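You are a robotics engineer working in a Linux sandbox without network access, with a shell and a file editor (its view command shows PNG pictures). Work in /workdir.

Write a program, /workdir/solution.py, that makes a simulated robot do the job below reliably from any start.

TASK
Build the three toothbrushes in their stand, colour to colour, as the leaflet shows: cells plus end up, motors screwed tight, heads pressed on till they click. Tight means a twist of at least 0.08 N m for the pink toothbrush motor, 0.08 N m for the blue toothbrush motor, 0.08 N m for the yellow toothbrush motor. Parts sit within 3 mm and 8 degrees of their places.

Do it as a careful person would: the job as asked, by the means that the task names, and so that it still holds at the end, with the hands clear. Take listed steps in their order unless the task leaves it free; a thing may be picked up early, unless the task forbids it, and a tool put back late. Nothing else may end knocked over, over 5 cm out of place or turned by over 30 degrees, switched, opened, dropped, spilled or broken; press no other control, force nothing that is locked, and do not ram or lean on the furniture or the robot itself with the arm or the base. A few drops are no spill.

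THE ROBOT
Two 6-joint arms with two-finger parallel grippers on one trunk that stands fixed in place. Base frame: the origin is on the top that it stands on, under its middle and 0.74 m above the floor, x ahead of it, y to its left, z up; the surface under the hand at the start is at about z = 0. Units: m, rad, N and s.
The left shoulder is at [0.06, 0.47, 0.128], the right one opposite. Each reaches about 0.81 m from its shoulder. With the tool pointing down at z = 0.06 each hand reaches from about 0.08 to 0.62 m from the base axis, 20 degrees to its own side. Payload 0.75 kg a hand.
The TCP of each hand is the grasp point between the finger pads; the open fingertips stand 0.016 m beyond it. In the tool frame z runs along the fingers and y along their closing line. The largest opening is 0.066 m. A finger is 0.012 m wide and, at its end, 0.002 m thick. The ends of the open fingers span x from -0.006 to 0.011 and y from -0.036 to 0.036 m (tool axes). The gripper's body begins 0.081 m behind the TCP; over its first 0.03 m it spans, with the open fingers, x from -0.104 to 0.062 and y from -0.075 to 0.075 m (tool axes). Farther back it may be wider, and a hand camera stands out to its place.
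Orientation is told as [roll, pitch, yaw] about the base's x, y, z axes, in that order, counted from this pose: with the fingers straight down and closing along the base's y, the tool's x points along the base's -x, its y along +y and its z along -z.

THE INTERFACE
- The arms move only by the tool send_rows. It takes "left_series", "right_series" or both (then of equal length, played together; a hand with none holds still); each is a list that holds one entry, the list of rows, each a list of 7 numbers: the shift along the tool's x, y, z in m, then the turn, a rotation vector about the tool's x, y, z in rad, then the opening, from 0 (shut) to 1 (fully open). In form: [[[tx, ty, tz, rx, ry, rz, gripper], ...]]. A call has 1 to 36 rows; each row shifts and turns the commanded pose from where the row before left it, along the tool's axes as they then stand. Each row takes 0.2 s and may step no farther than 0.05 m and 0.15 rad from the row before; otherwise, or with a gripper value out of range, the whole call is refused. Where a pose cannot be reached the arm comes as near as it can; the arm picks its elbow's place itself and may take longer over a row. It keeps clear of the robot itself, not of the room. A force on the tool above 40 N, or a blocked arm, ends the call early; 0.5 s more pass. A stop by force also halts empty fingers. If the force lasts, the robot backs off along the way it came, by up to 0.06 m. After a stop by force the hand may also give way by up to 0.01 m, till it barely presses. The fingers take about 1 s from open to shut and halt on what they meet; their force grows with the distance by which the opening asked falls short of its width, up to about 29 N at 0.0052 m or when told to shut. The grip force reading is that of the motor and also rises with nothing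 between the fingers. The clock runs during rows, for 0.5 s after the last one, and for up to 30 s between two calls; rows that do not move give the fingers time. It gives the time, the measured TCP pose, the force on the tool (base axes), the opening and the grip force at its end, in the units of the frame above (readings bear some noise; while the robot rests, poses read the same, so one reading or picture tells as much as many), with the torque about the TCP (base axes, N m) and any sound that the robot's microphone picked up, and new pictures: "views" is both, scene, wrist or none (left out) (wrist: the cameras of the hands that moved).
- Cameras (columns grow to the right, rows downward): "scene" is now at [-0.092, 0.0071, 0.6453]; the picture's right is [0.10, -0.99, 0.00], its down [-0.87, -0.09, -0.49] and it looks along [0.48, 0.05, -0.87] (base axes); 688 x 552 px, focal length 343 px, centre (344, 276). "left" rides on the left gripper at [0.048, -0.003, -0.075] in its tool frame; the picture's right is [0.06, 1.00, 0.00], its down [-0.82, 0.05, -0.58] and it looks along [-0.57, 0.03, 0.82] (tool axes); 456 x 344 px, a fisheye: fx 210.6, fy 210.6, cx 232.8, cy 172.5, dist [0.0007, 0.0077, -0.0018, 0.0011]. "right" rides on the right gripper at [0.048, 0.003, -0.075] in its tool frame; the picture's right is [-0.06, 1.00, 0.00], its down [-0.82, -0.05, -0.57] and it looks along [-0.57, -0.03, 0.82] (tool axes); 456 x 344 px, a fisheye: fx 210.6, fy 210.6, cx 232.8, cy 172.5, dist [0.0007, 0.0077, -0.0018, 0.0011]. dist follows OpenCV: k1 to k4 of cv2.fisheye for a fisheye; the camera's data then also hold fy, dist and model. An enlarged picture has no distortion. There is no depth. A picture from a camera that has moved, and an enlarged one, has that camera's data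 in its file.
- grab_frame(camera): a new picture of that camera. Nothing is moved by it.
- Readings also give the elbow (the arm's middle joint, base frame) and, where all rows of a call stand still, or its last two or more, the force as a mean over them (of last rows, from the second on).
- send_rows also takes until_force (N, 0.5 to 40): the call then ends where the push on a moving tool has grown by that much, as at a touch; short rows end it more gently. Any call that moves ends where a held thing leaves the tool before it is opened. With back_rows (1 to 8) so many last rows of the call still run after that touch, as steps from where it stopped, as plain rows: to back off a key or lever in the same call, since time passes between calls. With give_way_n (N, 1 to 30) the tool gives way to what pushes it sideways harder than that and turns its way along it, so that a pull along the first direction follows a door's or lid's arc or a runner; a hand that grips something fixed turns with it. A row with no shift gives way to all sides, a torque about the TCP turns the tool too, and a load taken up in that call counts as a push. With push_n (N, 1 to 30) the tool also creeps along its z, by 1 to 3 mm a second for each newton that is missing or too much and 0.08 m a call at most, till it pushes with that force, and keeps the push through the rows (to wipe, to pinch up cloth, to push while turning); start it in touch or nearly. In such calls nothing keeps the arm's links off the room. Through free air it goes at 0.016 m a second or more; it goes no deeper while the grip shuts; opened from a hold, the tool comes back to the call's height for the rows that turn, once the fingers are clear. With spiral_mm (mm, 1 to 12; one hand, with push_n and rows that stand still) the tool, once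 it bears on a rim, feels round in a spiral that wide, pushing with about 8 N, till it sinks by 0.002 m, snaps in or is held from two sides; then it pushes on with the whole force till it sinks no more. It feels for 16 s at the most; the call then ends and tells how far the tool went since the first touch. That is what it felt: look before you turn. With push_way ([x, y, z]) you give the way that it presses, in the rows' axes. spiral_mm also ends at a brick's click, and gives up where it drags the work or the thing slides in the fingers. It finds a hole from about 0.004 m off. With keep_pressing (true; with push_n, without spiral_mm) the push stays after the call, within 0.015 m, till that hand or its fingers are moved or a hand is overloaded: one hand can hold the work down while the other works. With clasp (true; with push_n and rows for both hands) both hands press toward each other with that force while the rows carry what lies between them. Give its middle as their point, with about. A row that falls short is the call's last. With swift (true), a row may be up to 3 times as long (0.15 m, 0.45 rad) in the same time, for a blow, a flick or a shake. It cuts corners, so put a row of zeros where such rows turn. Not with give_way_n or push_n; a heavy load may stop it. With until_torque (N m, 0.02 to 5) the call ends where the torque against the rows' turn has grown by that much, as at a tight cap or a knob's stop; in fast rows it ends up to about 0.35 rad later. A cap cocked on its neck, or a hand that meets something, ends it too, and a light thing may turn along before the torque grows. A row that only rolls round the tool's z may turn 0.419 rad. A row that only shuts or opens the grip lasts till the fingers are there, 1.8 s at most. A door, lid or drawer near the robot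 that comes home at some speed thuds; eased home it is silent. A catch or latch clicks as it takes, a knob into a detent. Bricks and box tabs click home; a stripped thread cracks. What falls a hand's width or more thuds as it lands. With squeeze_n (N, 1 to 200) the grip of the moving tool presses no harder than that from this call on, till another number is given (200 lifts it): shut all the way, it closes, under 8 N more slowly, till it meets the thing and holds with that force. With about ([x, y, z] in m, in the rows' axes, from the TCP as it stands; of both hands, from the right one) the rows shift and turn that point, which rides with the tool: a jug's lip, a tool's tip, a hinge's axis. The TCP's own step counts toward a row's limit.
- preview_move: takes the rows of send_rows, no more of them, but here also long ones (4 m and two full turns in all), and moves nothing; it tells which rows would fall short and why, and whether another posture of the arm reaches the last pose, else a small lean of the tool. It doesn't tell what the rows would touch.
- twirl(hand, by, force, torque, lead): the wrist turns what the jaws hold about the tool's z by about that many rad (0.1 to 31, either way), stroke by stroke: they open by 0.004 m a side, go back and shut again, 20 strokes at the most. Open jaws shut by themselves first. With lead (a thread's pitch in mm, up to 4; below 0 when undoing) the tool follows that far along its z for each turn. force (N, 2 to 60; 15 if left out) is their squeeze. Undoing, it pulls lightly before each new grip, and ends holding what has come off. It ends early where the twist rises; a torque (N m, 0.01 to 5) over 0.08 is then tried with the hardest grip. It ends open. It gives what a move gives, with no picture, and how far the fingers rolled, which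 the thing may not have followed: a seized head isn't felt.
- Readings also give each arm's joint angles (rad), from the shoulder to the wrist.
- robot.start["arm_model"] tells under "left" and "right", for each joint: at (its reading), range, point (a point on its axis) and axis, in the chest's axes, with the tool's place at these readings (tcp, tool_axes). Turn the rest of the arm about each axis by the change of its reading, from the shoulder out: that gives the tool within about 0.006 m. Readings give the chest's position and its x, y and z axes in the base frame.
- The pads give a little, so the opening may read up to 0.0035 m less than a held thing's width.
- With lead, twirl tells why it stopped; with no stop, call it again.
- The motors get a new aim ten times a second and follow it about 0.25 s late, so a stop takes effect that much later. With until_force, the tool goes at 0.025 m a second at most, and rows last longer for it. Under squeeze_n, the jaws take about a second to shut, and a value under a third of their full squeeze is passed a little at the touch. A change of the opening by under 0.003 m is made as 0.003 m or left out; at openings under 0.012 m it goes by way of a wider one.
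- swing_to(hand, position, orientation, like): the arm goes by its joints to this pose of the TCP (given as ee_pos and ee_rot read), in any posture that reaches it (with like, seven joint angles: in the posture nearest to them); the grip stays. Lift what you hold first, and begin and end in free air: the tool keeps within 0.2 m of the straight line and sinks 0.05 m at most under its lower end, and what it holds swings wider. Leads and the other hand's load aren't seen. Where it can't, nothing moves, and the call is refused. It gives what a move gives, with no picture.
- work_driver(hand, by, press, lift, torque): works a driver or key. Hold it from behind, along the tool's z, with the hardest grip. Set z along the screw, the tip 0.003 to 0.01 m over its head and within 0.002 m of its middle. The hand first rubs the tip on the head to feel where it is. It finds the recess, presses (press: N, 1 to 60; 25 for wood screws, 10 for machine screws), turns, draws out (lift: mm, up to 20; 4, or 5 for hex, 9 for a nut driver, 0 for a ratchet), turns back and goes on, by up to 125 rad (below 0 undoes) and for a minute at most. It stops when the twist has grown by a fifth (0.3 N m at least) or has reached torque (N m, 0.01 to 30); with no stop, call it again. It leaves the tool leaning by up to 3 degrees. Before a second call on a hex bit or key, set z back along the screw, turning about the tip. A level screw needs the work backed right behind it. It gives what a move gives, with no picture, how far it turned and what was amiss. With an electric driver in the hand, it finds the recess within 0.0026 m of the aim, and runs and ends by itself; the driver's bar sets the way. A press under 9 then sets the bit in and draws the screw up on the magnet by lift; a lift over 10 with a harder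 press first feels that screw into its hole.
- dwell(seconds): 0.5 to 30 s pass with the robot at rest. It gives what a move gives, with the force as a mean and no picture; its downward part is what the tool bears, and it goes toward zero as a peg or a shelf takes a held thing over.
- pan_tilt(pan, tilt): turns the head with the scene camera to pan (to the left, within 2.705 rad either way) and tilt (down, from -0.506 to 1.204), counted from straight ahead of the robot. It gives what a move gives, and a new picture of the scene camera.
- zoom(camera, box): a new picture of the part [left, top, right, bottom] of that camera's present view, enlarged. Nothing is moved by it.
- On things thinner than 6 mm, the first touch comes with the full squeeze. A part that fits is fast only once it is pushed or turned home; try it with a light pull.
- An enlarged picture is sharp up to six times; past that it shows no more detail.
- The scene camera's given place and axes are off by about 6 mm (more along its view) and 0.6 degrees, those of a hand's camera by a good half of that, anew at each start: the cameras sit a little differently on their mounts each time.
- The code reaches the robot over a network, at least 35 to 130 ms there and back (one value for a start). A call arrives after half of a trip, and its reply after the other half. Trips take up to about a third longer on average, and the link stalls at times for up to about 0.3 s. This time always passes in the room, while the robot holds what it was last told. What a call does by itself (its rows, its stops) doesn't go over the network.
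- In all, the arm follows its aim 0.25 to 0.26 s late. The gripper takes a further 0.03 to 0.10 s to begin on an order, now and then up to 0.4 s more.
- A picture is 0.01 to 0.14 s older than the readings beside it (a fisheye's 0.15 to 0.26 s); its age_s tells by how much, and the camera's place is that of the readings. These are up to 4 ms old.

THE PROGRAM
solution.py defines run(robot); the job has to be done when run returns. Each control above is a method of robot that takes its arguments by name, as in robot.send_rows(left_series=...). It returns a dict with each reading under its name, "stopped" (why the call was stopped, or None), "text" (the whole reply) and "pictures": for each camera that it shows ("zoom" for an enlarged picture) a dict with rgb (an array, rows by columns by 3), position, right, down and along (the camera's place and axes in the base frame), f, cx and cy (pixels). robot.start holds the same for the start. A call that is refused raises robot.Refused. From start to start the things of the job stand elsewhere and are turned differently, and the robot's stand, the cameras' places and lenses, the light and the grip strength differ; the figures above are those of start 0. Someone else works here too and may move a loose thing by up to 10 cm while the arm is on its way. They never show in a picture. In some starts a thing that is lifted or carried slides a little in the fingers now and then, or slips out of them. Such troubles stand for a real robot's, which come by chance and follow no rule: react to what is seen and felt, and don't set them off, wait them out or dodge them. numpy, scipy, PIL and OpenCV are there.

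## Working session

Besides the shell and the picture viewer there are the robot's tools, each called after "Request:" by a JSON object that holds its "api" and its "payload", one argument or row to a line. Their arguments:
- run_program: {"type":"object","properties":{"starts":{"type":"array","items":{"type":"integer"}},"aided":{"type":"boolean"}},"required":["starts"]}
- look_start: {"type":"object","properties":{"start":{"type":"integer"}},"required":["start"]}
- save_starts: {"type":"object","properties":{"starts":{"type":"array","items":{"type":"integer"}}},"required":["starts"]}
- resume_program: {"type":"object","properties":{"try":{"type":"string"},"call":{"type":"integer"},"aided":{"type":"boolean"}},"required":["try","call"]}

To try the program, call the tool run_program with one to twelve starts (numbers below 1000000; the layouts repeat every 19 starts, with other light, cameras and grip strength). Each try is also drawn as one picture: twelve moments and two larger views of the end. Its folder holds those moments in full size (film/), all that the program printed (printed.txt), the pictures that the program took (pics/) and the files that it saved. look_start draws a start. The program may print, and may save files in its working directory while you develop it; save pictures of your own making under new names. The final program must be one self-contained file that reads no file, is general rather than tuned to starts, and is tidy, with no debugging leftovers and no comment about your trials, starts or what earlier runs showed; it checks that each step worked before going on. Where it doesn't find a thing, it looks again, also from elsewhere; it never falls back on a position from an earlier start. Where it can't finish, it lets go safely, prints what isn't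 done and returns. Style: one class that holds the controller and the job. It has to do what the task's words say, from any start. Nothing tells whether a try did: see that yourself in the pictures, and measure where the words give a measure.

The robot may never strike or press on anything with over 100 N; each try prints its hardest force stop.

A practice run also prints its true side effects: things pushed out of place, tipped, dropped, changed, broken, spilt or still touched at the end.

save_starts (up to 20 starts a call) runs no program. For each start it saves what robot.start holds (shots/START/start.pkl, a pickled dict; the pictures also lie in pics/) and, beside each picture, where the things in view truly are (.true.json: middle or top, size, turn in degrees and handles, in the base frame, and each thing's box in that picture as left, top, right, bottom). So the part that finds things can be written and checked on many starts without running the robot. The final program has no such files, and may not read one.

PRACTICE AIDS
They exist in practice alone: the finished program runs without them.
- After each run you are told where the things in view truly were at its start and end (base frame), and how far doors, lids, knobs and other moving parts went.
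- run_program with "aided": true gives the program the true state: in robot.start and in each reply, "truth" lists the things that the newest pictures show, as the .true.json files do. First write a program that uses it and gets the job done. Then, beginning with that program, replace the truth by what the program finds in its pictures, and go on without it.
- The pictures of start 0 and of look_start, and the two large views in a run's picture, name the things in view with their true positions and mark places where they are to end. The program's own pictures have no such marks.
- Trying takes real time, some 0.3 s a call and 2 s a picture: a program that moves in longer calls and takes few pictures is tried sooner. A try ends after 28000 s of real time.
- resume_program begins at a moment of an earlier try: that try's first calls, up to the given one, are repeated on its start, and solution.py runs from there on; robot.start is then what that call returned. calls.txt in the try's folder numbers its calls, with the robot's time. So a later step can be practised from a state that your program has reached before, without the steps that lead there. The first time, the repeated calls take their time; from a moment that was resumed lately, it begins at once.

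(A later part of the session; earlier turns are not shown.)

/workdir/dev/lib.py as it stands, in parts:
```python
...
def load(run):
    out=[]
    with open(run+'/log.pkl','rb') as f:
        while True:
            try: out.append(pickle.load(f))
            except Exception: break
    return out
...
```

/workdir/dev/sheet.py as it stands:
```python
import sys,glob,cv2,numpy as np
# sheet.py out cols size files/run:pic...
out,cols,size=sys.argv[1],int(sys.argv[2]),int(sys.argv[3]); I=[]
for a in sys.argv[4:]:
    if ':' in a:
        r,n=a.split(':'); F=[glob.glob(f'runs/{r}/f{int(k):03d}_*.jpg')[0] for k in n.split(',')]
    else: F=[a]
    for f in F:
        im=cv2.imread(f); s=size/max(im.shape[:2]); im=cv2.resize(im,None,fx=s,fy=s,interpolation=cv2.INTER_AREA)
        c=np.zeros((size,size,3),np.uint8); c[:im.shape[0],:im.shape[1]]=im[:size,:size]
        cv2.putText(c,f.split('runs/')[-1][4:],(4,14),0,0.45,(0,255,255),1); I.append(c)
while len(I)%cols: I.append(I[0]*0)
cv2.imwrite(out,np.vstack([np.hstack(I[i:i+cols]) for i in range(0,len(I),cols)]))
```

```bash
cd /workdir; cat src/e_plan.py
```

```text
# ---------------------------------------------------------------------------------------------------------------------
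# The hand, what it must keep clear of, and the choice of grasps and ways

FULL_OPENING, FINGERTIP, PAD_X = 0.066, 0.0152, 0.0034
SPARE_OPENINGS, ELBOW_ROOM = (0.005, 0.007, 0.009, 0.012, 0.016), 0.09
EASY_COST = 2.6
LEANS = np.radians([0] + [side * lean for lean in (12, 24, 36, 47, 58, 72, 90, 110, 130) for side in (1, -1)])


def finger_section(z):
    """The spans of a finger along the tool's x and, counted from half the opening, along its y."""
    back = FINGERTIP - z
    return (-0.0016 - 0.354 * back, 0.0084 + 0.198 * back), (0.099 * back, min(0.0015 + 0.473 * back, 0.040))


def finger_shapes(opening, up_to=-0.081):
    corners = np.vstack([rectangle(*finger_section(z), z) for z in (FINGERTIP, up_to)]) + opening / 2 * Y
    return [solid(corners * [1, side, 1], BLACK) for side in (1, -1)]


def hand_balls(opening):
    """Balls that fill the hand, with a margin that grows away from the fingertips; rows of centre and radius."""
    balls = []
    for z in (0.0148, 0.011, 0.006, 0.0, -0.008, -0.018, -0.030, -0.045, -0.063):
        (x0, x1), (y0, y1) = finger_section(z)
        radius = (y1 - y0) / 2
        balls += [(x, side * (opening / 2 + y0 + radius), z, radius + 0.06 * (FINGERTIP - z))
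                  for x in np.linspace(x0 + 0.7 * radius, x1 - 0.7 * radius, 3) for side in (1, -1)]
    balls += [(x, y, -0.096, 0.021) for x in (-0.027, 0, 0.027) for y in np.linspace(-0.063, 0.063, 6)]
    balls += [(0.050, 0, -0.077, 0.021), (-0.052, 0, -0.120, 0.028), (0, 0, -0.14, 0.045), (0, 0, -0.2, 0.05)]
    balls += [(x, y, z, 0.021) for x, z in ((-0.072, -0.104), (-0.090, -0.098), (-0.088, -0.118)) for y in (-0.01, 0.01)]
    return np.array(balls)


def load_balls(part, held):
    """Balls that fill a part which is held at this pose in the tool frame."""
    balls = [(*apply(held, z * Z), radius) for radius, low, high in part.form.bulk
             for z in np.linspace(low + 0.6 * radius, high - 0.6 * radius, 2 + int((high - low) / radius))]
    return np.array(balls)


def prism(pose, half, corner=0.0):
    """An obstacle: a box whose upright edges are rounded by corner."""
    half = np.asarray(half, float)
    return Record(back=inverse(pose), half=half, corner=corner, centre=pose[:3, 3], extent=np.abs(pose[:3, :3]) @ half)


def post(pose, radius, low, high):
    return prism(pose @ frame((low + high) / 2 * Z), (radius, radius, (high - low) / 2), radius)


def part_obstacles(form, pose):
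    return [post(pose, radius + 0.001, low, high) for radius, low, high in form.bulk]


def fixed_obstacles():
    """The board with the stand and the holders, and the bounds of the workplace: wall, curtain and shelf."""
    obstacles = [prism(frame(), (*BOARD_HALF, BOARD_TOP)), prism(frame(), (0.030, 0.094, STAND_TOP)),
                 prism(frame(), (0.0345, 0.0985, 0.019)), prism(frame(0.5 * X), (0.195, 1, 1)),
                 prism(frame(0.8 * Y), (1, 0.19, 1)), prism(frame((0.5, 0, 0.9)), (0.37, 1, 0.22))]
    for y in HOLDER_Y:
        obstacles += [prism(frame((0.060, y, 0)), (0.015, 0.017, 0.022)), post(frame((-0.030, y, 0)), 0.0115, 0, 0.028),
                      post(frame((0.060, -y, 0)), 0.009, 0, 0.024), post(frame((0, -y, 0)), 0.004, 0, 0.028),
                      post(frame((-0.060, -y, 0)), 0.004, 0, 0.021)]
    return obstacles


def robot_obstacles(arms):
    """The arms' feet, and the camera mast, which leans backwards and behind which no arm is to reach."""
    bases = [flattened(base_pose(arm, arm.errors)) for arm in arms]
    mast = shifted(bases[0], (bases[1] - bases[0])[:3, 3] / 2)
    feet = [base @ frame(arm.shoulder * [1, 1, 0]) for arm, base in zip(arms, bases)]
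    return ([post(mast, 0.045, 0, 0.03), prism(mast @ frame(-0.25 * X), (0.28, 0.03, 0.7), 0.03)]
            + [post(foot, radius, 0, height) for foot in feet for radius, height in ((0.085, 0.04), (0.055, 0.16))])


def gaps(points, radii, obstacles, most=0.03):
    """How far each ball is from the table and the obstacles, counted up to most."""
    flat, radii = points.reshape(-1, 3), np.broadcast_to(radii, points.shape[:-1]).ravel()
    gap, under = np.minimum(flat[:, 2] - radii, most), flat[:, 2] - radii - most
    for obstacle in obstacles:
        near = np.flatnonzero(under < obstacle.centre[2] + obstacle.extent[2])
        for axis in (1, 0):
            near = near[np.abs(flat[near, axis] - obstacle.centre[axis]) < obstacle.extent[axis] + radii[near] + most]
        if len(near):
            beyond = np.abs(apply(obstacle.back, flat[near])) - obstacle.half
            corner = beyond[:, :2] + obstacle.corner
            side = norm(np.maximum(corner, 0)) + np.minimum(corner.max(1), 0) - obstacle.corner
            distance = np.hypot(np.maximum(side, 0), np.maximum(beyond[:, 2], 0))
            distance += np.minimum(np.maximum(side, beyond[:, 2]), 0)
            gap[near] = np.minimum(gap[near], distance - radii[near])
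    return gap.reshape(points.shape[:-1])


def arm_balls(arm, joints, balls):
    """The centres and radii of the hand's and the forearm's balls in the world, for rows of joint angles."""
    base, parts = base_pose(arm, arm.errors), links(arm, joints)
    hand = balls[:, :3] @ np.swapaxes(parts.tool[:, :3, :3], 1, 2) + parts.tool[:, None, :3, 3]
    forearm = parts.wrist[:, None] + (parts.elbow - parts.wrist)[:, None] * np.linspace(0.2, 1, 5)[:, None]
    return apply(base, np.concatenate([hand, forearm], axis=1)), np.concatenate([balls[:, 3], np.full(5, 0.05)])


def clearance(arm, joints, balls, obstacles):
    return gaps(*arm_balls(arm, joints, balls), obstacles).min(axis=1)


def foot_room(arm, joints):
    """How much nearer to the arm's own foot the gripper's body and the camera on its back may surely come."""
    points = links(arm, joints).tool[..., None, :3, :] @ np.array([(-0.007, 0, -0.114, 1), (-0.11, 0, -0.133, 1)])[..., None]
    return np.min(norm(points[..., 0] - arm.shoulder + 0.056 * Z) - [0.20, 0.15], axis=-1)


def slack(arm, joints, leeway=0.0):
    """How far, in rad, each posture is from a joint's end, a straight elbow or wrist, the wall behind or the foot."""
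    low, high = arm.limits[:, 0] + 0.1, arm.limits[:, 1] - 0.1
    low[2], low[4] = arm.lean + 0.25, 0.25
    inside = np.minimum(joints - low, high - joints).min(axis=-1)
    out = -np.sin(joints[..., 1] + arm.lean) * arm.lengths[0] * np.sin(joints[..., 0])
    return np.minimum(inside, np.minimum(ELBOW_ROOM - out, 2 * (foot_room(arm, joints) + leeway)) / arm.lengths[0])


def straight(start, end, step=0.01):
    """Tool poses along the straight way from start to end, both included."""
    change = offset(end, start)
    count = int(np.ceil(max(norm(change[:3]) / step, norm(change[3:]) / (4 * step), 1)))
    return np.array([nudged(start, change * share) for share in np.linspace(0, 1, count + 1)])


def swing(start, end):
    """Joint angles along the even turn of all joints from start to end, both included."""
    return np.linspace(start, end, 2 + int(np.sum(np.abs(end - start) * [50, 50, 40, 20, 20, 12])))


def raised(arm, joints, height):
    """Joint angles that lift the tool: straight up as far as the arm allows, then on by the shoulder or the elbow."""
    start = tool_pose(arm, joints)
    way = joints_for(arm, straight(start, shifted(start, height * Z)))
    good = (slack(arm, way[1:]) > min(slack(arm, joints), 0.05) - 0.05) & (np.abs(np.diff(way, axis=0)).max(axis=1) < 0.3)
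    if good.all():
        return way
    way = way[:1 + np.argmin(good)]
    turn = -np.eye(6)[1 if way[-1, 1] > 0.1 else 2]
    reached, further = tool_pose(arm, way[-1] + np.outer([0, 0.1], turn))[:, 2, 3] - start[2, 3]
    return np.vstack([way, swing(way[-1], way[-1] + turn * 0.1 * (height - reached) / max(further - reached, 0.02))[1:]])


def rest_joints(arm):
    """A posture high beside the work, out of the other arm's and the scene camera's way."""
    position = arm.shoulder * [1, 1, 0] + rotation(-arm.side * 0.5 * Z) @ [0.26, 0, 0.275]
    return solve_joints(arm, frame(position, rotation(-arm.side * 1.1 * Z) @ rotation(0.1 * Y) @ TOOL_DOWN))


def point_slopes(arm, point):
    """Where this point of the tool frame is, and how it moves with each joint."""
    places = tool_pose(arm, true_joints(arm) + 1e-5 * np.eye(7, 6)) @ [*point, 1]
    return places[6, :3], (places[:6, :3] - places[6, :3]).T / 1e-5


def foot_slopes(arm):
    return point_slopes(arm, arm.load.pose[:3, 3])


def foot_height(arm):
    return foot_slopes(arm)[0][2]


def hover_joints(arm, pose, height):
    """The posture from which the shoulder alone lowers the held part's foot from this height to the pose."""
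    joints = joints_for(arm, pose @ inverse(arm.load.pose)) + np.outer([0, -0.03], np.eye(6)[1])
    low, high = (tool_pose(arm, joints) @ arm.load.pose)[:, 2, 3]
    return joints[0] + (joints[1] - joints[0]) * (height - low) / (high - low)


def least_jog(effects, miss):
    """The turns of one or two joints, which have these effects, that take the miss out with the least scatter."""
    best = Record(cost=np.inf, turns=None)
    for chosen in (list(some) for count in (1, 2) for some in combinations(range(6), count)):
        damped, wanted = np.vstack([effects[:, chosen], 0.03 * np.eye(len(chosen))]), np.pad(miss, (0, len(chosen)))
        angles = np.linalg.lstsq(damped, wanted, rcond=None)[0]
        cost = np.sum((damped @ angles - wanted) ** 2) + 0.3 * np.sum((JOG_SCATTER[chosen] * damped) ** 2)
        if cost < best.cost:
            best = Record(cost=cost, turns=angles @ np.eye(6)[chosen])
    return best.turns


def way_choices(arm, start, goal):
    """Ways to try: how high to rise from the start, the postures to pass, and from how high to come down to the goal."""
    heights = tool_pose(arm, np.array([start, goal]))[:, 2, 3]
    levels = [heights.min(), *(heights.max() + np.array([0, 0.03, 0.06, 0.10])), *np.arange(heights.max() + 0.15, 0.35, 0.05)]
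    for via in ([], [rest_joints(arm)]):
        for level in levels:
            yield max(level - heights[0], 0), via, max(level - heights[1], 0)
    chance = np.random.default_rng(0)
    for count in range(400):
        via = [start + share * (goal - start) + chance.normal([0, -0.2, 0, 0, 0, 0], [0.15, 0.25, 0.3, 0.3, 0.3, 0.6])
               for share in np.sort(chance.random(1 + count % 2))]
        if slack(arm, np.array(via)).min() > 0:
            yield 0.25 * chance.random() ** 2, via, 0.25 * chance.random() ** 2


def find_way(arm, start, goal, balls, obstacles):
    """The legs of the clearest short way between two postures, or None, and how much room that way lacks."""
    ends = clearance(arm, np.array([start, goal]), balls, obstacles)
    best = Record(legs=None, lack=np.inf)
    for count, (rise, via, fall) in enumerate(way_choices(arm, start, goal)):
        if best.lack < 0.002 + 0.00005 * count:
            break
        up, down = raised(arm, start, rise), raised(arm, goal, fall)
        stops = [up[-1], *via, down[-1]]
        legs = [up, *(swing(a, b) for a, b in zip(stops, stops[1:])), down[::-1]]
        way = np.vstack(legs)
        tools = tool_pose(arm, way)[:, :3, 3]
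        gone = np.concatenate([[0], np.cumsum(norm(np.diff(tools, axis=0)) + 0.05 * norm(np.diff(way, axis=0)))])
        wanted = np.minimum(np.minimum(ends[0] + 0.15 * gone, ends[1] + 0.15 * (gone[-1] - gone)), 0.018)
        room = clearance(arm, way, balls, obstacles)
        if foot_room(arm, way).min() < min(foot_room(arm, way[[0, -1]]).min(), 0) - 0.003:
            continue
        if np.max(wanted - room) < best.lack - 0.001 and np.all(room > np.minimum(wanted - 0.003, 0.0005)):
            best = Record(legs=legs, lack=np.max(wanted - room), count=count)
    return best


def vantage(arm, target, distance, heading, obstacles):
    """The posture from which the hand camera, looking as steeply as it can, sees the target past the fingers, or None."""
    choices = np.array([(lean, turn) for lean in np.arange(0.2, -0.9, -0.2) for turn in np.arange(-1.6, 1.7, 0.4)])
    tools = np.tile(np.eye(4), (len(choices), 1, 1))
    tools[:, :3, :3] = turns(Z, heading + choices[:, 1]) @ turns(Y, choices[:, 0]) @ TOOL_DOWN
    tools[:, :3, 3] = target - tools[:, :3, :3] @ (arm.eye[:3, 3] + distance * rotation(-0.2 * Y) @ Z)
    joints = joints_for(arm, tools)
    costs = 4 * (choices[:, 0] - 0.2) ** 2 + choices[:, 1] ** 2
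    usable = (slack(arm, joints) > 0.05) & (clearance(arm, joints, hand_balls(FULL_OPENING), obstacles) > 0.012)
    return joints[usable][np.argmin(costs[usable])] if usable.any() else None


def grasp_pose(height, aside, depth, spin, lean):
    """The tool's pose in the part's frame: the pads close across the part's axis at this height."""
    return frame(height * Z, rotation(spin * Z) @ rotation(lean * Y) @ TOOL_DOWN) @ frame((-PAD_X - aside, 0, -depth))


@cache
def all_grasps(kind):
    """The grasps of a part by way of holding it and by spin, and how far each must draw back to be clear of it."""
    form = FORMS[kind]
    heights, asides, _, widths, leans = np.array([(*grip, lean) for grip in form.grips for lean in LEANS]).T
    poses = np.array([[grasp_pose(*grip[:3], spin, lean) for spin in SPINS] for grip in form.grips for lean in LEANS])
    ranks = 0.15 * (np.arange(len(leans)) // len(LEANS)) + 0.4 * (asides != 0)
    askew = 0.6 * np.abs(np.sin(2 * SPINS)) * (kind == 'handle')
    past_bristles = 0.15 * np.outer(np.abs(leans) < 0.5, np.sin(SPINS) ** 2) * (kind == 'head')
    return Record(poses=poses, widths=widths, backoffs=np.maximum(0.04, 0.022 + (form.length - heights) * np.cos(leans)),
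                  costs=ranks[:, None] + askew + past_bristles)


def rate_stations(arm, tools, opening, backoff, lift, obstacles):
    """The cost of working at each of these tool poses, coming along the fingers and going straight up, or reverse."""
    costs = np.full(len(tools), np.inf)
    chosen = np.flatnonzero((tools[:, 2, 2] < 0.1) & (np.abs(tools[:, 2, 1]) < 0.72))
    ways = np.tile(tools[chosen], (5, 1, 1, 1))
    ways[1:4, :, :3, 3] -= ways[0, :, :3, 2] * backoff[chosen, None] * np.array([0.25, 0.6, 1])[:, None, None]
    ways[4, :, 2, 3] += lift
    joints = joints_for(arm, ways)
    room = slack(arm, joints, 0.042).min(axis=0)
    usable = (room > 0) & (np.ptp(joints, axis=0).max(axis=1) < 0.9)
    tips, clear = np.full((2, len(chosen)), 0.01)
    for postures in joints:
        gap = gaps(*arm_balls(arm, postures[usable], hand_balls(opening)), obstacles, 0.01)
        tips[usable], clear[usable] = np.minimum(tips[usable], gap[:, :18].min(1)), np.minimum(clear[usable], gap[:, 18:].min(1))
        usable &= (tips > 0) & (clear > -0.002)
    tilt = np.arccos(np.clip(-ways[0, :, 2, 2], -1, 1))
    cost = (0.7 * tilt ** 2 + 2 * ways[0, :, 2, 1] ** 2 + ramp(room, 0.3, 0) ** 2
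            + 2 * ramp(tips, 0.004, 0) ** 2 + 3 * ramp(clear, 0.01, -0.002) ** 2
            + 0.03 * joints[0, :, 3] ** 2 + 0.02 * joints[0, :, 5] ** 2)
    for failed in arm.shunned:
        cost += 2 * np.exp(-np.sum(((ways[0] - failed)[:, :3] / [0.4, 0.4, 0.4, 0.02]) ** 2, axis=(1, 2)))
    costs[chosen] = np.where(usable, cost, np.inf)
    return costs


def rate_grasps(arm, part, pose, obstacles, lift=0.03, wanted=True):
    """The cost of each of the part's grasps when it is at this pose; only the wanted ways of holding it are rated."""
    grasps = all_grasps(part.kind)
    costs = np.full(grasps.costs.shape, np.inf)
    for width in set(grasps.widths[np.broadcast_to(wanted, len(costs))]):
        ways = (grasps.widths == width) & wanted
        costs[ways] = rate_stations(arm, (pose @ grasps.poses[ways]).reshape(-1, 4, 4), width + SPARE_OPENINGS[0],
                                    np.repeat(grasps.backoffs[ways], len(SPINS)), lift, obstacles).reshape(-1, len(SPINS))
    return costs + grasps.costs


def roomy_opening(arm, tool, width, obstacles):
    """The widest opening for a thing of this width that the obstacles allow at this pose of the tool."""
    joints = joints_for(arm, straight(tool, tool @ frame(-0.03 * Z)))
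    clear = [clearance(arm, joints, hand_balls(width + spare), obstacles).min() for spare in SPARE_OPENINGS]
    return width + max(spare for spare, gap in zip(SPARE_OPENINGS, clear) if gap > min(clear[0] - 0.0003, 0.003))


def spun(costs):
    """For each spin of the part, the costs of its grasps."""
    return np.array([np.roll(costs, -spin, axis=1) for spin in range(len(SPINS))])


def best_move(arm, part, goal, costs, fits, pocket=None):
    """The cheapest of the moves whose costs are given by spin at the goal, way of holding and spin of the grasp."""
    fits, grasps = list(fits), all_grasps(part.kind)
    spin, way, turn = np.unravel_index(np.argmin(costs[fits]), costs[fits].shape)
    return Record(arm=arm, part=part, cost=costs[fits].min(), grasp=grasps.poses[way, turn], backoff=grasps.backoffs[way],
                  width=grasps.widths[way], goal=goal @ frame(axes=rotation(SPINS[fits[spin]] * Z)), pocket=pocket)


def rate_seating(arm, part, pocket, obstacles):
    """The costs of seating the part, by its spin in the seat, way of holding and spin of the grasp."""
    form = part.form
    return spun(rate_grasps(arm, part, over_pocket(pocket, form.seat), obstacles, form.rim - form.seat + 0.015))


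def plan_direct(arms, part, pockets, obstacles):
    """The cheapest move that brings the part straight to one of the pockets, and the least cost of taking it."""
    moves, least = [], np.inf
    for arm in arms:
        taking = rate_grasps(arm, part, part.pose, obstacles)
        least = min(least, taking.min())
        moves += [best_move(arm, part, over_pocket(pocket, part.form.seat),
                            taking + rate_seating(arm, part, pocket, obstacles), part.form.fits, pocket) for pocket in pockets]
    return min(moves, key=lambda move: move.cost), least


def free_poses(part, obstacles):
    """The upright and the lying poses at which the part may be set down on the board or on the table before it."""
    form = part.form
    spots = lattice([-0.2, -0.16, -0.125, -0.066, 0.062], np.arange(-0.24, 0.25, 0.04))
    sections = np.outer([0, 0.5, 1], form.length * Z)

    def free(pose):
        points = apply(pose, sections)
        beside = np.column_stack([points[:, :2], ground(points) + 0.019])
        return np.ptp(ground(points)) == 0 and min(gaps(beside, 0.0, obstacles).min(),
                                                   gaps(beside + 0.02 * Z, 0.01, obstacles).min()) > 0.0185
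    lies = [pose for heading in SPINS[::3] for pose in lying(form, spots[::2], heading)]
    return list(filter(free, standing(spots))), list(filter(free, lies))


def detour_cost(part):
    """What it costs to set the part down on its way; a head stands badly on its own."""
    return 3.0 if part.kind == 'head' else 1.0


def plan_detour(arms, part, pockets, now, later, limit):
    """The cheapest move under the limit to a free place from which the part can later reach a pocket, or None."""
    fits, best = list(part.form.fits), None
    taking = {arm.name: rate_grasps(arm, part, part.pose, now) for arm in arms}
    seating = {arm.name: np.min([rate_seating(arm, part, pocket, later)[fits].min(axis=0) for pocket in pockets], axis=0)
               for arm in arms}

    def rate(arm, pose, obstacles, other_end, most):
        wanted = other_end[arm.name].min(axis=1) < most
        return spun(rate_grasps(arm, part, pose, obstacles, wanted=wanted)) + other_end[arm.name]
    upright, lies = free_poses(part, now)
    least = min(costs.min() for costs in seating.values())
    for poses, spins in ((upright, range(24)), (lies, [0, 12] if len(fits) < 24 else range(24))):
        for pose in poses:
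            extra = detour_cost(part) + norm(pose[:3, 3] - part.pose[:3, 3]) + 0.5 * (poses is lies)
            first = [rate(arm, pose, now, taking, limit - extra - least) for arm in arms]
            left = limit - extra - min(costs.min() for costs in first)
            if left > least:
                second = np.min([rate(arm, pose, later, seating, left).min(axis=(1, 2)) for arm in arms], axis=0) + extra
                for arm, costs in zip(arms, first):
                    move = best_move(arm, part, pose, costs + second[:, None, None], spins)
                    if move.cost < limit:
                        best, limit = move, move.cost
    return best




def plan_aside(arm, obstacles):
    """The cheapest move that sets the held part down on a free place."""
    part, load = arm.load.part, arm.load
    spins = [frame(axes=rotation(spin * Z)) for spin in SPINS]
    goals = np.array([pose @ spin for poses in free_poses(part, obstacles) for pose in poses for spin in spins])
    costs = rate_stations(arm, goals @ inverse(load.pose), load.width + SPARE_OPENINGS[0], np.full(len(goals), load.backoff),
                          0.03, obstacles) + 3 * norm(goals[:, :2, 3] - tool_pose(arm)[:2, 3])
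    return Record(arm=arm, part=part, cost=costs.min(), goal=goals[np.argmin(costs)], pocket=None)
```

```bash
cd /workdir; python3 dev/sheet.py v/a.png 4 400 027_start1:17 027_start13:11,12 027_start11:1,22 027_start12:21,22,24
```

```text
(no output)
```

View /workdir/v/a.png

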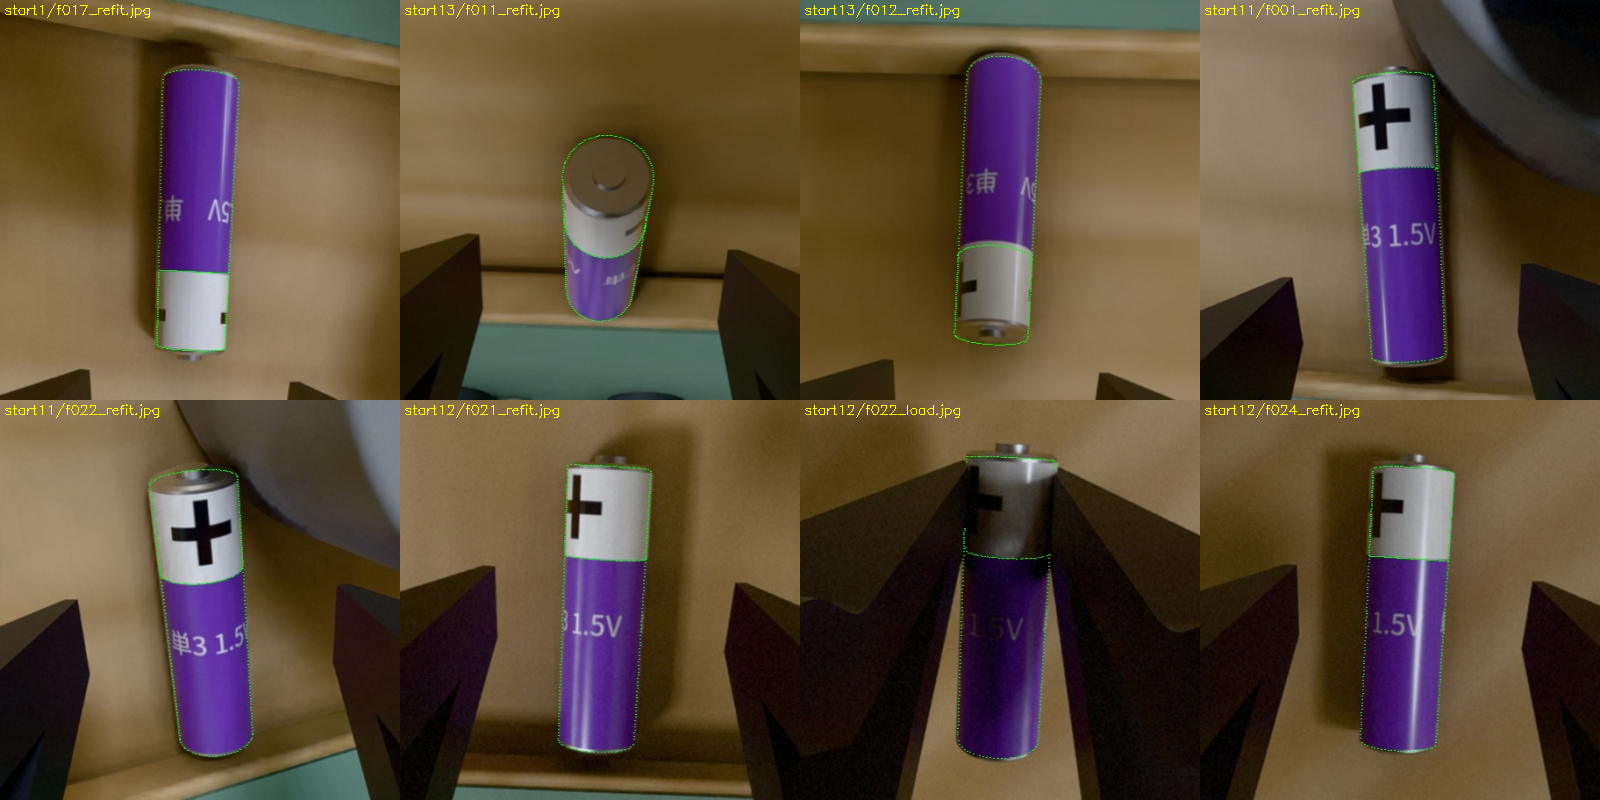

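```bash
cd /workdir; grep -h PREVIEW runs/027_start*/trace.txt | sed -E 's/ +/ /g' | cut -c1-150 | awk '{$1="";$2="";print}' | sort | uniq -c | sort -k3 -t= | head -70; python3 - <<'E'
import sys; sys.path.insert(0,'dev')
from lib import load
L=load('runs/027_start1')
for e in L:
    if e[1]=='preview_move': print(e[0],e[3]['text'][:700]); break
E
```

```text
      1   PREVIEW room=-1.3 text=every row is in reach
      1   PREVIEW room=-6.15 text=every row is in reach
      1   PREVIEW room=11 text=every row is in reach
      1   PREVIEW room=11.7 text=every row is in reach
      1   PREVIEW room=12 text=every row is in reach
      1   PREVIEW room=12.2 text=every row is in reach
      1   PREVIEW room=3.98 text=every row is in reach
      1   PREVIEW room=4.35 text=every row is in reach
      1   PREVIEW room=5.28 text=every row is in reach
      1   PREVIEW room=7.39 text=every row is in reach
      1   PREVIEW room=8.98 text=every row is in reach
      1   PREVIEW room=9.49 text=every row is in reach
      1   PREVIEW room=-15.3 text=left hand would fall short: row 6 (row 6: the arm would meet the robot's body; short by 0.
      1   PREVIEW room=-15.5 text=left hand would fall short: row 6 (row 6: the arm would meet the robot's body; short by 0.
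      1   PREVIEW room=-19.4 text=left hand would fall short: row 6 (row 6: the arm would meet the robot's body; short by 0.
      1   PREVIEW room=-19.8 text=left hand would fall short: row 6 (row 6: the arm would meet the robot's body; short by 0.
      1   PREVIEW room=-25.1 text=left hand would fall short: row 6 (row 6: the arm would meet the robot's body; short by 0.
      1   PREVIEW room=-28.4 text=left hand would fall short: row 6 (row 6: the arm would meet the robot's body; short by 0.
      1   PREVIEW room=-33.5 text=left hand would fall short: row 6 (row 6: the arm would meet the robot's body; short by 0.
      1   PREVIEW room=-33.6 text=left hand would fall short: row 6 (row 6: the arm would meet the robot's body; short by 0.
      1   PREVIEW room=-36.8 text=left hand would fall short: row 6 (row 6: the arm would meet the robot's body; short by 0.
      1   PREVIEW room=-37.1 text=left hand would fall short: row 6 (row 6: the arm would meet the robot's body; short by 0.
      1   PREVIEW room=-39.5 text=left hand would fall short: row 6 (row 6: the arm would meet the robot's body; short by 0.
      2   PREVIEW room=-19.9 text=left hand would fall short: row 6 (row 6: the arm would meet the robot's body; short by 0.
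      2   PREVIEW room=-24.9 text=left hand would fall short: row 6 (row 6: the arm would meet the robot's body; short by 0.
      2   PREVIEW room=-28 text=left hand would fall short: row 6 (row 6: the arm would meet the robot's body; short by 0.
      2   PREVIEW room=-32.6 text=left hand would fall short: row 6 (row 6: the arm would meet the robot's body; short by 0.
      2   PREVIEW room=-39.1 text=left hand would fall short: row 6 (row 6: the arm would meet the robot's body; short by 0.
      3   PREVIEW room=-33.1 text=left hand would fall short: row 6 (row 6: the arm would meet the robot's body; short by 0.
181 left hand would fall short: row 6 (row 6: the arm would meet the robot's body; short by 0.03 m and 0.175 rad; no clear posture reaches the last pose from here)
```

```bash
cd /workdir; cat src/d_arm.py; sed -n 1,171p src/a_geometry.py | grep -E "^def |^[A-Z_, ]+ = " 
```

```text
# ---------------------------------------------------------------------------------------------------------------------
# The arms. Joint angles come in two kinds: as read from the motors, and true, with the estimated errors added.

TOOL_DOWN = np.diag([-1.0, 1.0, -1.0])
JOINTS = [0, 1, 3, 4, 5, 6]
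JOINT_PLAY = np.array([0.0028, 0.0023, 0.0075, 0.0035, 0.0038, 0.0035])
PLAY_PER_LOAD = np.array([0, 0.0018, 0, 0, 0, 0])
GIVE_PER_LOAD = np.array([0, 0.0030, 0.0023, 0.012, 0.008, 0])
JOG_SCATTER = np.array([0.0012, 0.0020, 0.0015, 0.003, 0.003, 0.003])
BASE, OFFSETS, SAG, EYE, LOCAL = slice(0, 6), slice(6, 12), slice(12, 16), slice(16, 22), slice(22, 28)
ERROR_SPREAD = np.array([0.012, 0.012, 0.004, 0.010, 0.014, 0.030, 0.008, 0.008, 0.010, 0.040, 0.025, 0.035,
                         0.002, 0.003, 0.006, 0.006, 0.004, 0.004, 0.005, 0.004, 0.004, 0.004,
                         0.0008, 0.0008, 0.001, 0.002, 0.002, 0.002])
BOARD_DRIFT = np.array([0.0004, 0.0004, 0.0002, 0.0005, 0.0005, 0.001])


def tool_reading(reply, name):
    turn = Rotation.from_euler('xyz', reply[name + '_ee_rot']).as_matrix()
    return frame(reply[name + '_ee_pos'], turn @ TOOL_DOWN)


def make_arm(start, name):
    model = start['arm_model'][name]
    points, tcp = np.array(model['point'])[JOINTS], np.array(model['tcp'])
    angles, side = np.array(model['at'])[JOINTS], -np.sign(model['axis'][0][2])
    upper = points[2] - points[1]
    heading = rotation(-side * angles[0] * Z) @ X
    return Record(name=name, side=side, limits=np.array(model['range'])[JOINTS],
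                  shoulder=points[1] + start['chest position'], lean=np.arctan2(upper @ heading, upper[2]) - angles[1],
                  lengths=(norm(upper), norm(points[4] - points[2]), norm(tcp - points[4])),
                  eye=inverse(tool_reading(start, name)) @ told_pose(start['pictures'][name]),
                  base=np.eye(4), errors=np.zeros(len(ERROR_SPREAD)), spread=np.diag(ERROR_SPREAD ** 2), sighted=None,
                  read=None, aim=None, way=np.zeros(6), trim=np.zeros(6), grip=1.0, opening=None, load=None,
                  shunned=[])


def turns(axis, angles):
    skew = cross(np.eye(3), axis)
    angles = np.asarray(angles)[..., None, None]
    return np.eye(3) + np.sin(angles) * skew + (1 - np.cos(angles)) * (skew @ skew)


def links(arm, joints):
    """Elbow, wrist, tool pose and the joints' gravity loads in the base frame, for any number of joint vectors."""
    q = np.moveaxis(joints, -1, 0)
    spin = -arm.side * Z
    waist = turns(spin, q[0])
    upper = (waist @ turns(Y, q[1] + arm.lean))[..., 2] * arm.lengths[0]
    forearm = waist @ turns(Y, q[1] + q[2]) @ turns(spin, q[3])
    axes = forearm @ turns(Y, q[4]) @ turns(spin, q[5])
    fore, hand = forearm[..., 2] * arm.lengths[1], axes[..., 2] * arm.lengths[2]
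    tool = np.zeros(q.shape[1:] + (4, 4))
    tool[..., :3, :3], tool[..., :3, 3], tool[..., 3, 3] = axes, arm.shoulder + upper + fore + hand, 1
    moments = (20 * upper + 12.5 * fore + 4.4 * hand, 12.5 * fore + 4.4 * hand, 4.4 * hand, 4.4 * hand)
    hinges = (waist[..., 1], waist[..., 1], forearm @ spin, forearm[..., 1])
    loads = np.stack([np.sum(hinge * cross(moment, -Z), axis=-1) for hinge, moment in zip(hinges, moments)], axis=-1)
    return Record(elbow=arm.shoulder + upper, wrist=arm.shoulder + upper + fore, tool=tool, loads=loads)


def solve_joints(arm, tools):
    """The joint angles, elbow up, for any number of tool poses in the base frame; out of reach the arm is straight."""
    upper, fore, hand = arm.lengths
    wrist = tools[..., :3, 3] - tools[..., :3, 2] * hand - arm.shoulder
    heading, distance = np.arctan2(wrist[..., 1], wrist[..., 0]), norm(wrist)
    pitch = np.arctan2(norm(wrist[..., :2]), wrist[..., 2])

    def corner(near, far):
        return np.arccos(np.clip((near ** 2 + distance ** 2 - far ** 2) / (2 * near * distance), -1, 1))
    shoulder, forearm = pitch - corner(upper, fore) - arm.lean, pitch + corner(fore, upper)
    rest = np.swapaxes(turns(Z, heading) @ turns(Y, forearm), -1, -2) @ tools[..., :3, :3]
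    return np.stack([-arm.side * heading, shoulder, forearm - shoulder,
                     -arm.side * np.arctan2(rest[..., 1, 2], rest[..., 0, 2]),
                     np.arccos(np.clip(rest[..., 2, 2], -1, 1)),
                     -arm.side * np.arctan2(rest[..., 2, 1], -rest[..., 2, 0])], axis=-1)


def lead(arm, joints):
    """How far the soft joints' aims must lie from these readings, against gravity and friction."""
    loads = np.pad(links(arm, joints).loads, 1)
    return arm.way * (JOINT_PLAY + PLAY_PER_LOAD * np.abs(loads)) - GIVE_PER_LOAD * loads


def rows_to(arm, aim):
    """The rows that take the arm's aim to these joint angles."""
    change = offset(links(arm, aim).tool, links(arm, arm.aim).tool)
    count = int(np.ceil(max(norm(change[:3]) / 0.046, norm(change[3:]) / 0.14, 1)))
    tools, arm.aim = links(arm, np.linspace(arm.aim, aim, count + 1)).tool, aim
    return [[*offset(inverse(a) @ b, np.eye(4)).tolist(), arm.grip] for a, b in zip(tools, tools[1:])]


def joint_errors(arm, joints, errors):
    sag = links(arm, joints).loads * errors[SAG]
    return errors[OFFSETS] + errors[LOCAL] + np.pad(sag, [(0, 0)] * (sag.ndim - 1) + [(1, 1)])


def base_pose(arm, errors):
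    """Where the base frame lies in the world, as far as this arm is concerned."""
    return nudged(arm.base @ frame(arm.shoulder), errors[BASE]) @ frame(-arm.shoulder)


def true_joints(arm):
    return arm.read + joint_errors(arm, arm.read, arm.errors)


def read_joints(arm, joints):
    """What the motors read when the joints truly stand at these angles."""
    return joints - joint_errors(arm, joints - joint_errors(arm, joints, arm.errors), arm.errors)


def tool_pose(arm, joints=None):
    return base_pose(arm, arm.errors) @ links(arm, true_joints(arm) if joints is None else joints).tool


def joints_for(arm, tools):
    return solve_joints(arm, inverse(base_pose(arm, arm.errors)) @ tools)


def eye_pose(arm, errors):
    """The hand camera's pose in the tool frame."""
    return nudged(arm.eye, errors[EYE])


def camera_pose(arm, errors):
    tool = links(arm, arm.read + joint_errors(arm, arm.read, errors)).tool
    return base_pose(arm, errors) @ tool @ eye_pose(arm, errors)


def forget_local_errors(arm):
    """The part of the joint errors that no rule explains fades as the arm moves away from its last sighting."""
    kept = 0.0 if arm.sighted is None else np.exp(-norm(arm.read - arm.sighted) / 1.5)
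    fade = np.ones(len(arm.errors))
    fade[LOCAL] = kept
    arm.errors = arm.errors * fade
    arm.spread = arm.spread * np.outer(fade, fade) + np.diag((1 - fade ** 2) * ERROR_SPREAD ** 2)
    arm.spread[BASE, BASE] += np.diag(BOARD_DRIFT ** 2)
    arm.sighted = arm.read


def error_slopes(arm, seen_pose):
    """How the pose seen_pose(errors) changes with each of the arm's errors."""
    now = seen_pose(arm.errors)
    steps = np.eye(len(arm.errors)) * 1e-6
    return np.column_stack([offset(seen_pose(arm.errors + step), now) / 1e-6 for step in steps])


def learn_errors(arm, slopes, found, information):
    """Kalman update of the arm's errors from a pose that was found this step away from where it was expected."""
    gain = arm.spread @ slopes.T @ np.linalg.solve(np.eye(6) + information @ slopes @ arm.spread @ slopes.T, information)
    arm.errors = arm.errors + gain @ found
    arm.spread = arm.spread - gain @ slopes @ arm.spread
    arm.spread = (arm.spread + arm.spread.T) / 2


X, Y, Z = np.eye(3)
PINK, BLUE, YELLOW, PURPLE, WHITE, BLACK, GREEN, WOOD = range(8)
ANY, SHADE = -1, -2
def frame(position=(0, 0, 0), axes=np.eye(3)):
def rotation(vector):
def inverse(pose):
def apply(pose, points):
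def norm(vectors):
def unit(vectors):
def cross(a, b):
def angle_between(a, b):
def turn_onto(a, b):
def shifted(pose, shift):
def nudged(pose, step):
def offset(pose, reference):
def flattened(pose):
def lattice(*ranges):
def ramp(value, zero, one):
def solid(points, colour, beyond=ANY):
def mark(corners, facing, colour, beyond):
def circle(radius, height, at=(0, 0), sides=24):
def rounded_square(half_x, half_y, height, power):
def rectangle(xs, ys, height):
def lathe(profile, colour, beyond=ANY, at=(0, 0)):
def block(xs, ys, zs, colour, beyond=ANY, bevel=0.0):
def moved(shape, pose):
def silhouette(shape, eye):
def hidden_by(shapes, eye, points, slack=0.0005):
```

```bash
cd /workdir; cat dev/p4.py; cat dev/mock.py; cat dev/core.py; ls v | head -100 | tr '\n' ' '
```

```text
import sys; sys.path.insert(0,'/workdir/dev')
from harness import *
from q2 import survey_run
import itertools
def setup(k):
    R=Replay(survey_run(k)); b=Dev(R,open('/dev/null','w')); st=pickle.load(open(f'/workdir/v/state_{k}.pkl','rb'))
    b.surroundings=st['surroundings']; b.covers=st['covers']
    for a,o in zip(b.arms,st['arms']): a.base,a.errors,a.spread=o.base,o.errors,o.spread
    for p,o in zip(b.parts,st['parts']): p.pose=o.pose
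    return b
def put(b,p,pocket): p.pose=over_pocket(pocket,p.form.home); p.pocket=pocket; p.done=True
if __name__=='__main__':
  for k in map(int,sys.argv[1:]):
    b=setup(k)
    for i,p in enumerate(b.parts[:12]): put(b,p,i%3)
    H=b.parts[12:]; P0=[h.pose for h in H]
    print('==',k,base_pose(b.arms[1],b.arms[1].errors)[:3,3]*1000,[round(h.pose[1,3]*1000) for h in H])
    for done in ([],[1],[2],[1,2]):
        for h,p0 in zip(H,P0): h.pose,h.pocket=p0,None
        for j in done: put(b,H[j],j)
        out=[]
        for a in b.arms:
            now=b.obstacles([H[0]]); t=rate_grasps(a,H[0],H[0].pose,now); s=rate_seating(a,H[0],0,now)[0]; c=t+s
            w,sp=np.unravel_index(np.argmin(c),c.shape)
            out.append(f'{a.name} take={t.min():.2f} seat={s.min():.2f} both={c.min():.2f} ({t[w,sp]:.2f}+{s[w,sp]:.2f} grip={w//len(LEANS)} lean={np.degrees(LEANS[w%len(LEANS)]):.0f} spin={sp*15})')
        print(done,*out)
"""logic test without the simulator: perfect arms, fits that return their start"""
import sys; sys.path.insert(0,'/workdir/dev')
import core,harness,io,importlib
from harness import *
from q2 import survey_run
class Mock:
    mock=True
    class Refused(Exception): pass
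    def __init__(s,k):
        s.R=Replay(survey_run(k)); s.start=s.R.start; s.T={h:tool_reading(s.start,h) for h in('left','right')}; s.op={'left':.066,'right':.066}; s.t=1; s._n=0; s.b=None; s.pics=0; s.tw=0
    def reply(s,**x):
        r=dict(dict(t=s.t,stopped=None,text='',pictures={}),**x); s._n+=1
        for h,T in s.T.items():
            a=[a for a in s.b.arms if a.name==h][0] if s.b else None
            if a:
                q=solve_joints(a,T); T=links(a,q-lead(a,q-lead(a,q))).tool
                if a.load and a.load.part.kind=='head' and abs(a.load.part.form.home-foot_height(a))<.007 and abs(foot_slopes(a)[0][1])<.07: r['heard']='snap'
            r[h+'_ee_pos']=T[:3,3]; r[h+'_ee_rot']=Rotation.from_matrix(T[:3,:3]@TOOL_DOWN).as_euler('xyz'); r[h+'_opening']=s.op[h]; r[h+'_contact_force']=[0,0,0]; r[h+'_ft_torque']=[0,0,0]
        return r
    def send_rows(s,**kw):
        for h in s.T:
            for row in kw.get(h+'_series',[[]])[0]:
                if norm(np.array(row[:3]))>.05 or norm(np.array(row[3:6]))>.15 or not 0<=row[6]<=1: raise s.Refused(str(row))
                s.T[h]=s.T[h]@frame(row[:3],rotation(row[3:6])); s.op[h]=row[6]*.066 or s.b.mw-.0015; s.t+=.2
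        s.t+=.6; return s.reply()
    def swing_to(s,hand,position,orientation): s.T[hand]=frame(position,Rotation.from_euler('xyz',orientation).as_matrix()@TOOL_DOWN); return s.reply()
    def preview_move(s,**kw):
        (k,(rows,)),=kw.items(); h=k.split('_')[0]; T=s.T[h]
        for r in rows: T=T@frame(r[:3],rotation(r[3:6]))
        sh=np.array([0.06,0.47 if h=='left' else -0.47,0.128-0.075])
        g=min(norm(apply(T,p)-sh)-r for p,r in (((0,.039,-.057),.148),((0,-.039,-.057),.148),((-.13,.038,-.134),.093),((-.13,-.038,-.134),.093),((-.005,0,-.117),.173)))
        return dict(text='short' if g<0 else 'fine')
    def dwell(s,seconds): return s.reply()
    def twirl(s,**kw): s.t+=50; s.tw+=1; return s.reply(**{'fingers rolled':9,'stopped':None if s.tw%3 else 'the twist'})
    def grab_frame(s,camera): s.pics+=1; return dict(pictures={camera:s.start['pictures'][camera]})
    def zoom(s,camera,box): s.pics+=1; return dict(pictures={'zoom':s.start['pictures'][camera]})
def fakefit(views,shapes,start,spread,*a,**k): return Record(pose=start.copy(),information=np.zeros((6,6)),hits=100,share=.9,seen=[])
core.fit=fakefit
mod=importlib.import_module(sys.argv[1])
class M(mod.E):
    def take(s,m): s.mw=m.width; return super().take(m)
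    def trace(s,label,views=None,shapes=None,pose=None,true=None,**kw): super().trace(label,**kw)
    def survey(s): pass
    def attempt(s,*a):
        ok=super().attempt(*a)
        if not ok: raise SystemError('trouble')
        return ok
def mock(k):
    R=Mock(k); st=pickle.load(open(f'state_{k}.pkl','rb')); b=M(R,open(f'mock_{k}.txt','w')); R.b=b; t0=time.process_time()
    b.surroundings=st['surroundings']; b.covers=st['covers']; b.only=k%3
    for a,o in zip(b.arms,st['arms']): a.base,a.errors,a.spread=o.base,o.errors,o.spread
    for p,o in zip(b.parts,st['parts']): p.pose=o.pose
    try: b.go()
    except SystemError: pass
    except Exception as e: import traceback; print(traceback.format_exc()[-700:])
    L=open(f'mock_{k}.txt').read().split('\n'); C=[float(l.split('cost=')[1].split()[0]) for l in L if ' MOVE ' in l]
    print(k,f't={R.t:.0f} calls={R._n} pics={R.pics} cpu={time.process_time()-t0:.0f} done={sum(p.done for p in b.parts)} moves={len(C)} worst={np.sort(C)[-4:]}',flush=True)
os.chdir('/workdir/v')
for k in map(int,sys.argv[2:]): mock(k)
"""dev access to the pieces in src/"""
import glob,sys,os
sys.path.insert(0,'/workdir/dev')
_src=''.join(open(f).read() for f in sorted(glob.glob('/workdir/src/[a-z]_*.py')))
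open('/workdir/v/built.py','w').write(_src)
exec(compile(_src,'/workdir/v/built.py','exec'))
np.set_printoptions(precision=2,suppress=True,linewidth=200)
def drawfit(view,shapes,pose,scale=2,im=None,covers=(),colour=(0,255,0),spacing=2):
    if im is None: im=cv2.resize((np.clip(view.rgb,0,1)**0.8*255).astype(np.uint8)[...,::-1],None,fx=scale,fy=scale,interpolation=cv2.INTER_CUBIC).copy()
    rows=outline(view,shapes,pose,covers,spacing)
    for p in (project(view,apply(pose,rows[:,:3]))+0.5)*scale: 
        x,y=int(p[0]),int(p[1])
        if 0<=x<im.shape[1] and 0<=y<im.shape[0]: im[y,x]=colour; im[y,max(x-1,0)]=colour
    return im
def pics(run):
    from lib import load
    L=load(run); fs=sorted(glob.glob(run+'/pics/*.png')); nums=sorted({f.split('/')[-1][:3] for f in fs if '_' in f})
    E=[e for e in L if e[3]['pictures']]
    return L,[(e,{c:f'{run}/pics/{n}_{c}.png' for c in e[3]['pictures']}) for e,n in zip(E,nums)]
a.jpg a.png b.png built.py dump_020_start0.pkl dump_020_start2.pkl dump_020_start4.pkl eyes.pkl fric.npy log.pkl m0.png m1.png m2.png m_a.txt m_b.txt mock_0.txt mock_1.txt mock_10.txt mock_11.txt mock_12.txt mock_13.txt mock_14.txt mock_15.txt mock_16.txt mock_17.txt mock_18.txt mock_2.txt mock_3.txt mock_4.txt mock_5.txt mock_6.txt mock_7.txt mock_8.txt mock_9.txt noway.pkl noway_1.pkl noway_10.pkl noway_17.pkl noway_18.pkl noway_2.pkl noway_6.pkl noway_7.pkl noway_8.pkl o1.jpg o3.txt p1a.txt p1b.txt poses.pkl q2_0.jpg q2_0.txt q2_1.jpg q2_1.txt q2_10.jpg q2_10.txt q2_11.jpg q2_11.txt q2_12.jpg q2_12.txt q2_13.jpg q2_13.txt q2_14.jpg q2_14.txt q2_15.jpg q2_15.txt q2_16.jpg q2_16.txt q2_17.jpg q2_17.txt q2_18.jpg q2_18.txt q2_2.jpg q2_2.txt q2_3.jpg q2_3.txt q2_4.jpg q2_4.txt q2_5.jpg q2_5.txt q2_6.jpg q2_6.txt q2_7.jpg q2_7.txt q2_8.jpg q2_8.txt q2_9.jpg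 q2_9.txt s.jpg src_bak_0330 src_bak_0620 state_0.pkl state_1.pkl state_10.pkl state_11.pkl state_12.pkl state_13.pkl state_14.pkl state_15.pkl state_16.pkl state_17.pkl state_18.pkl 
```

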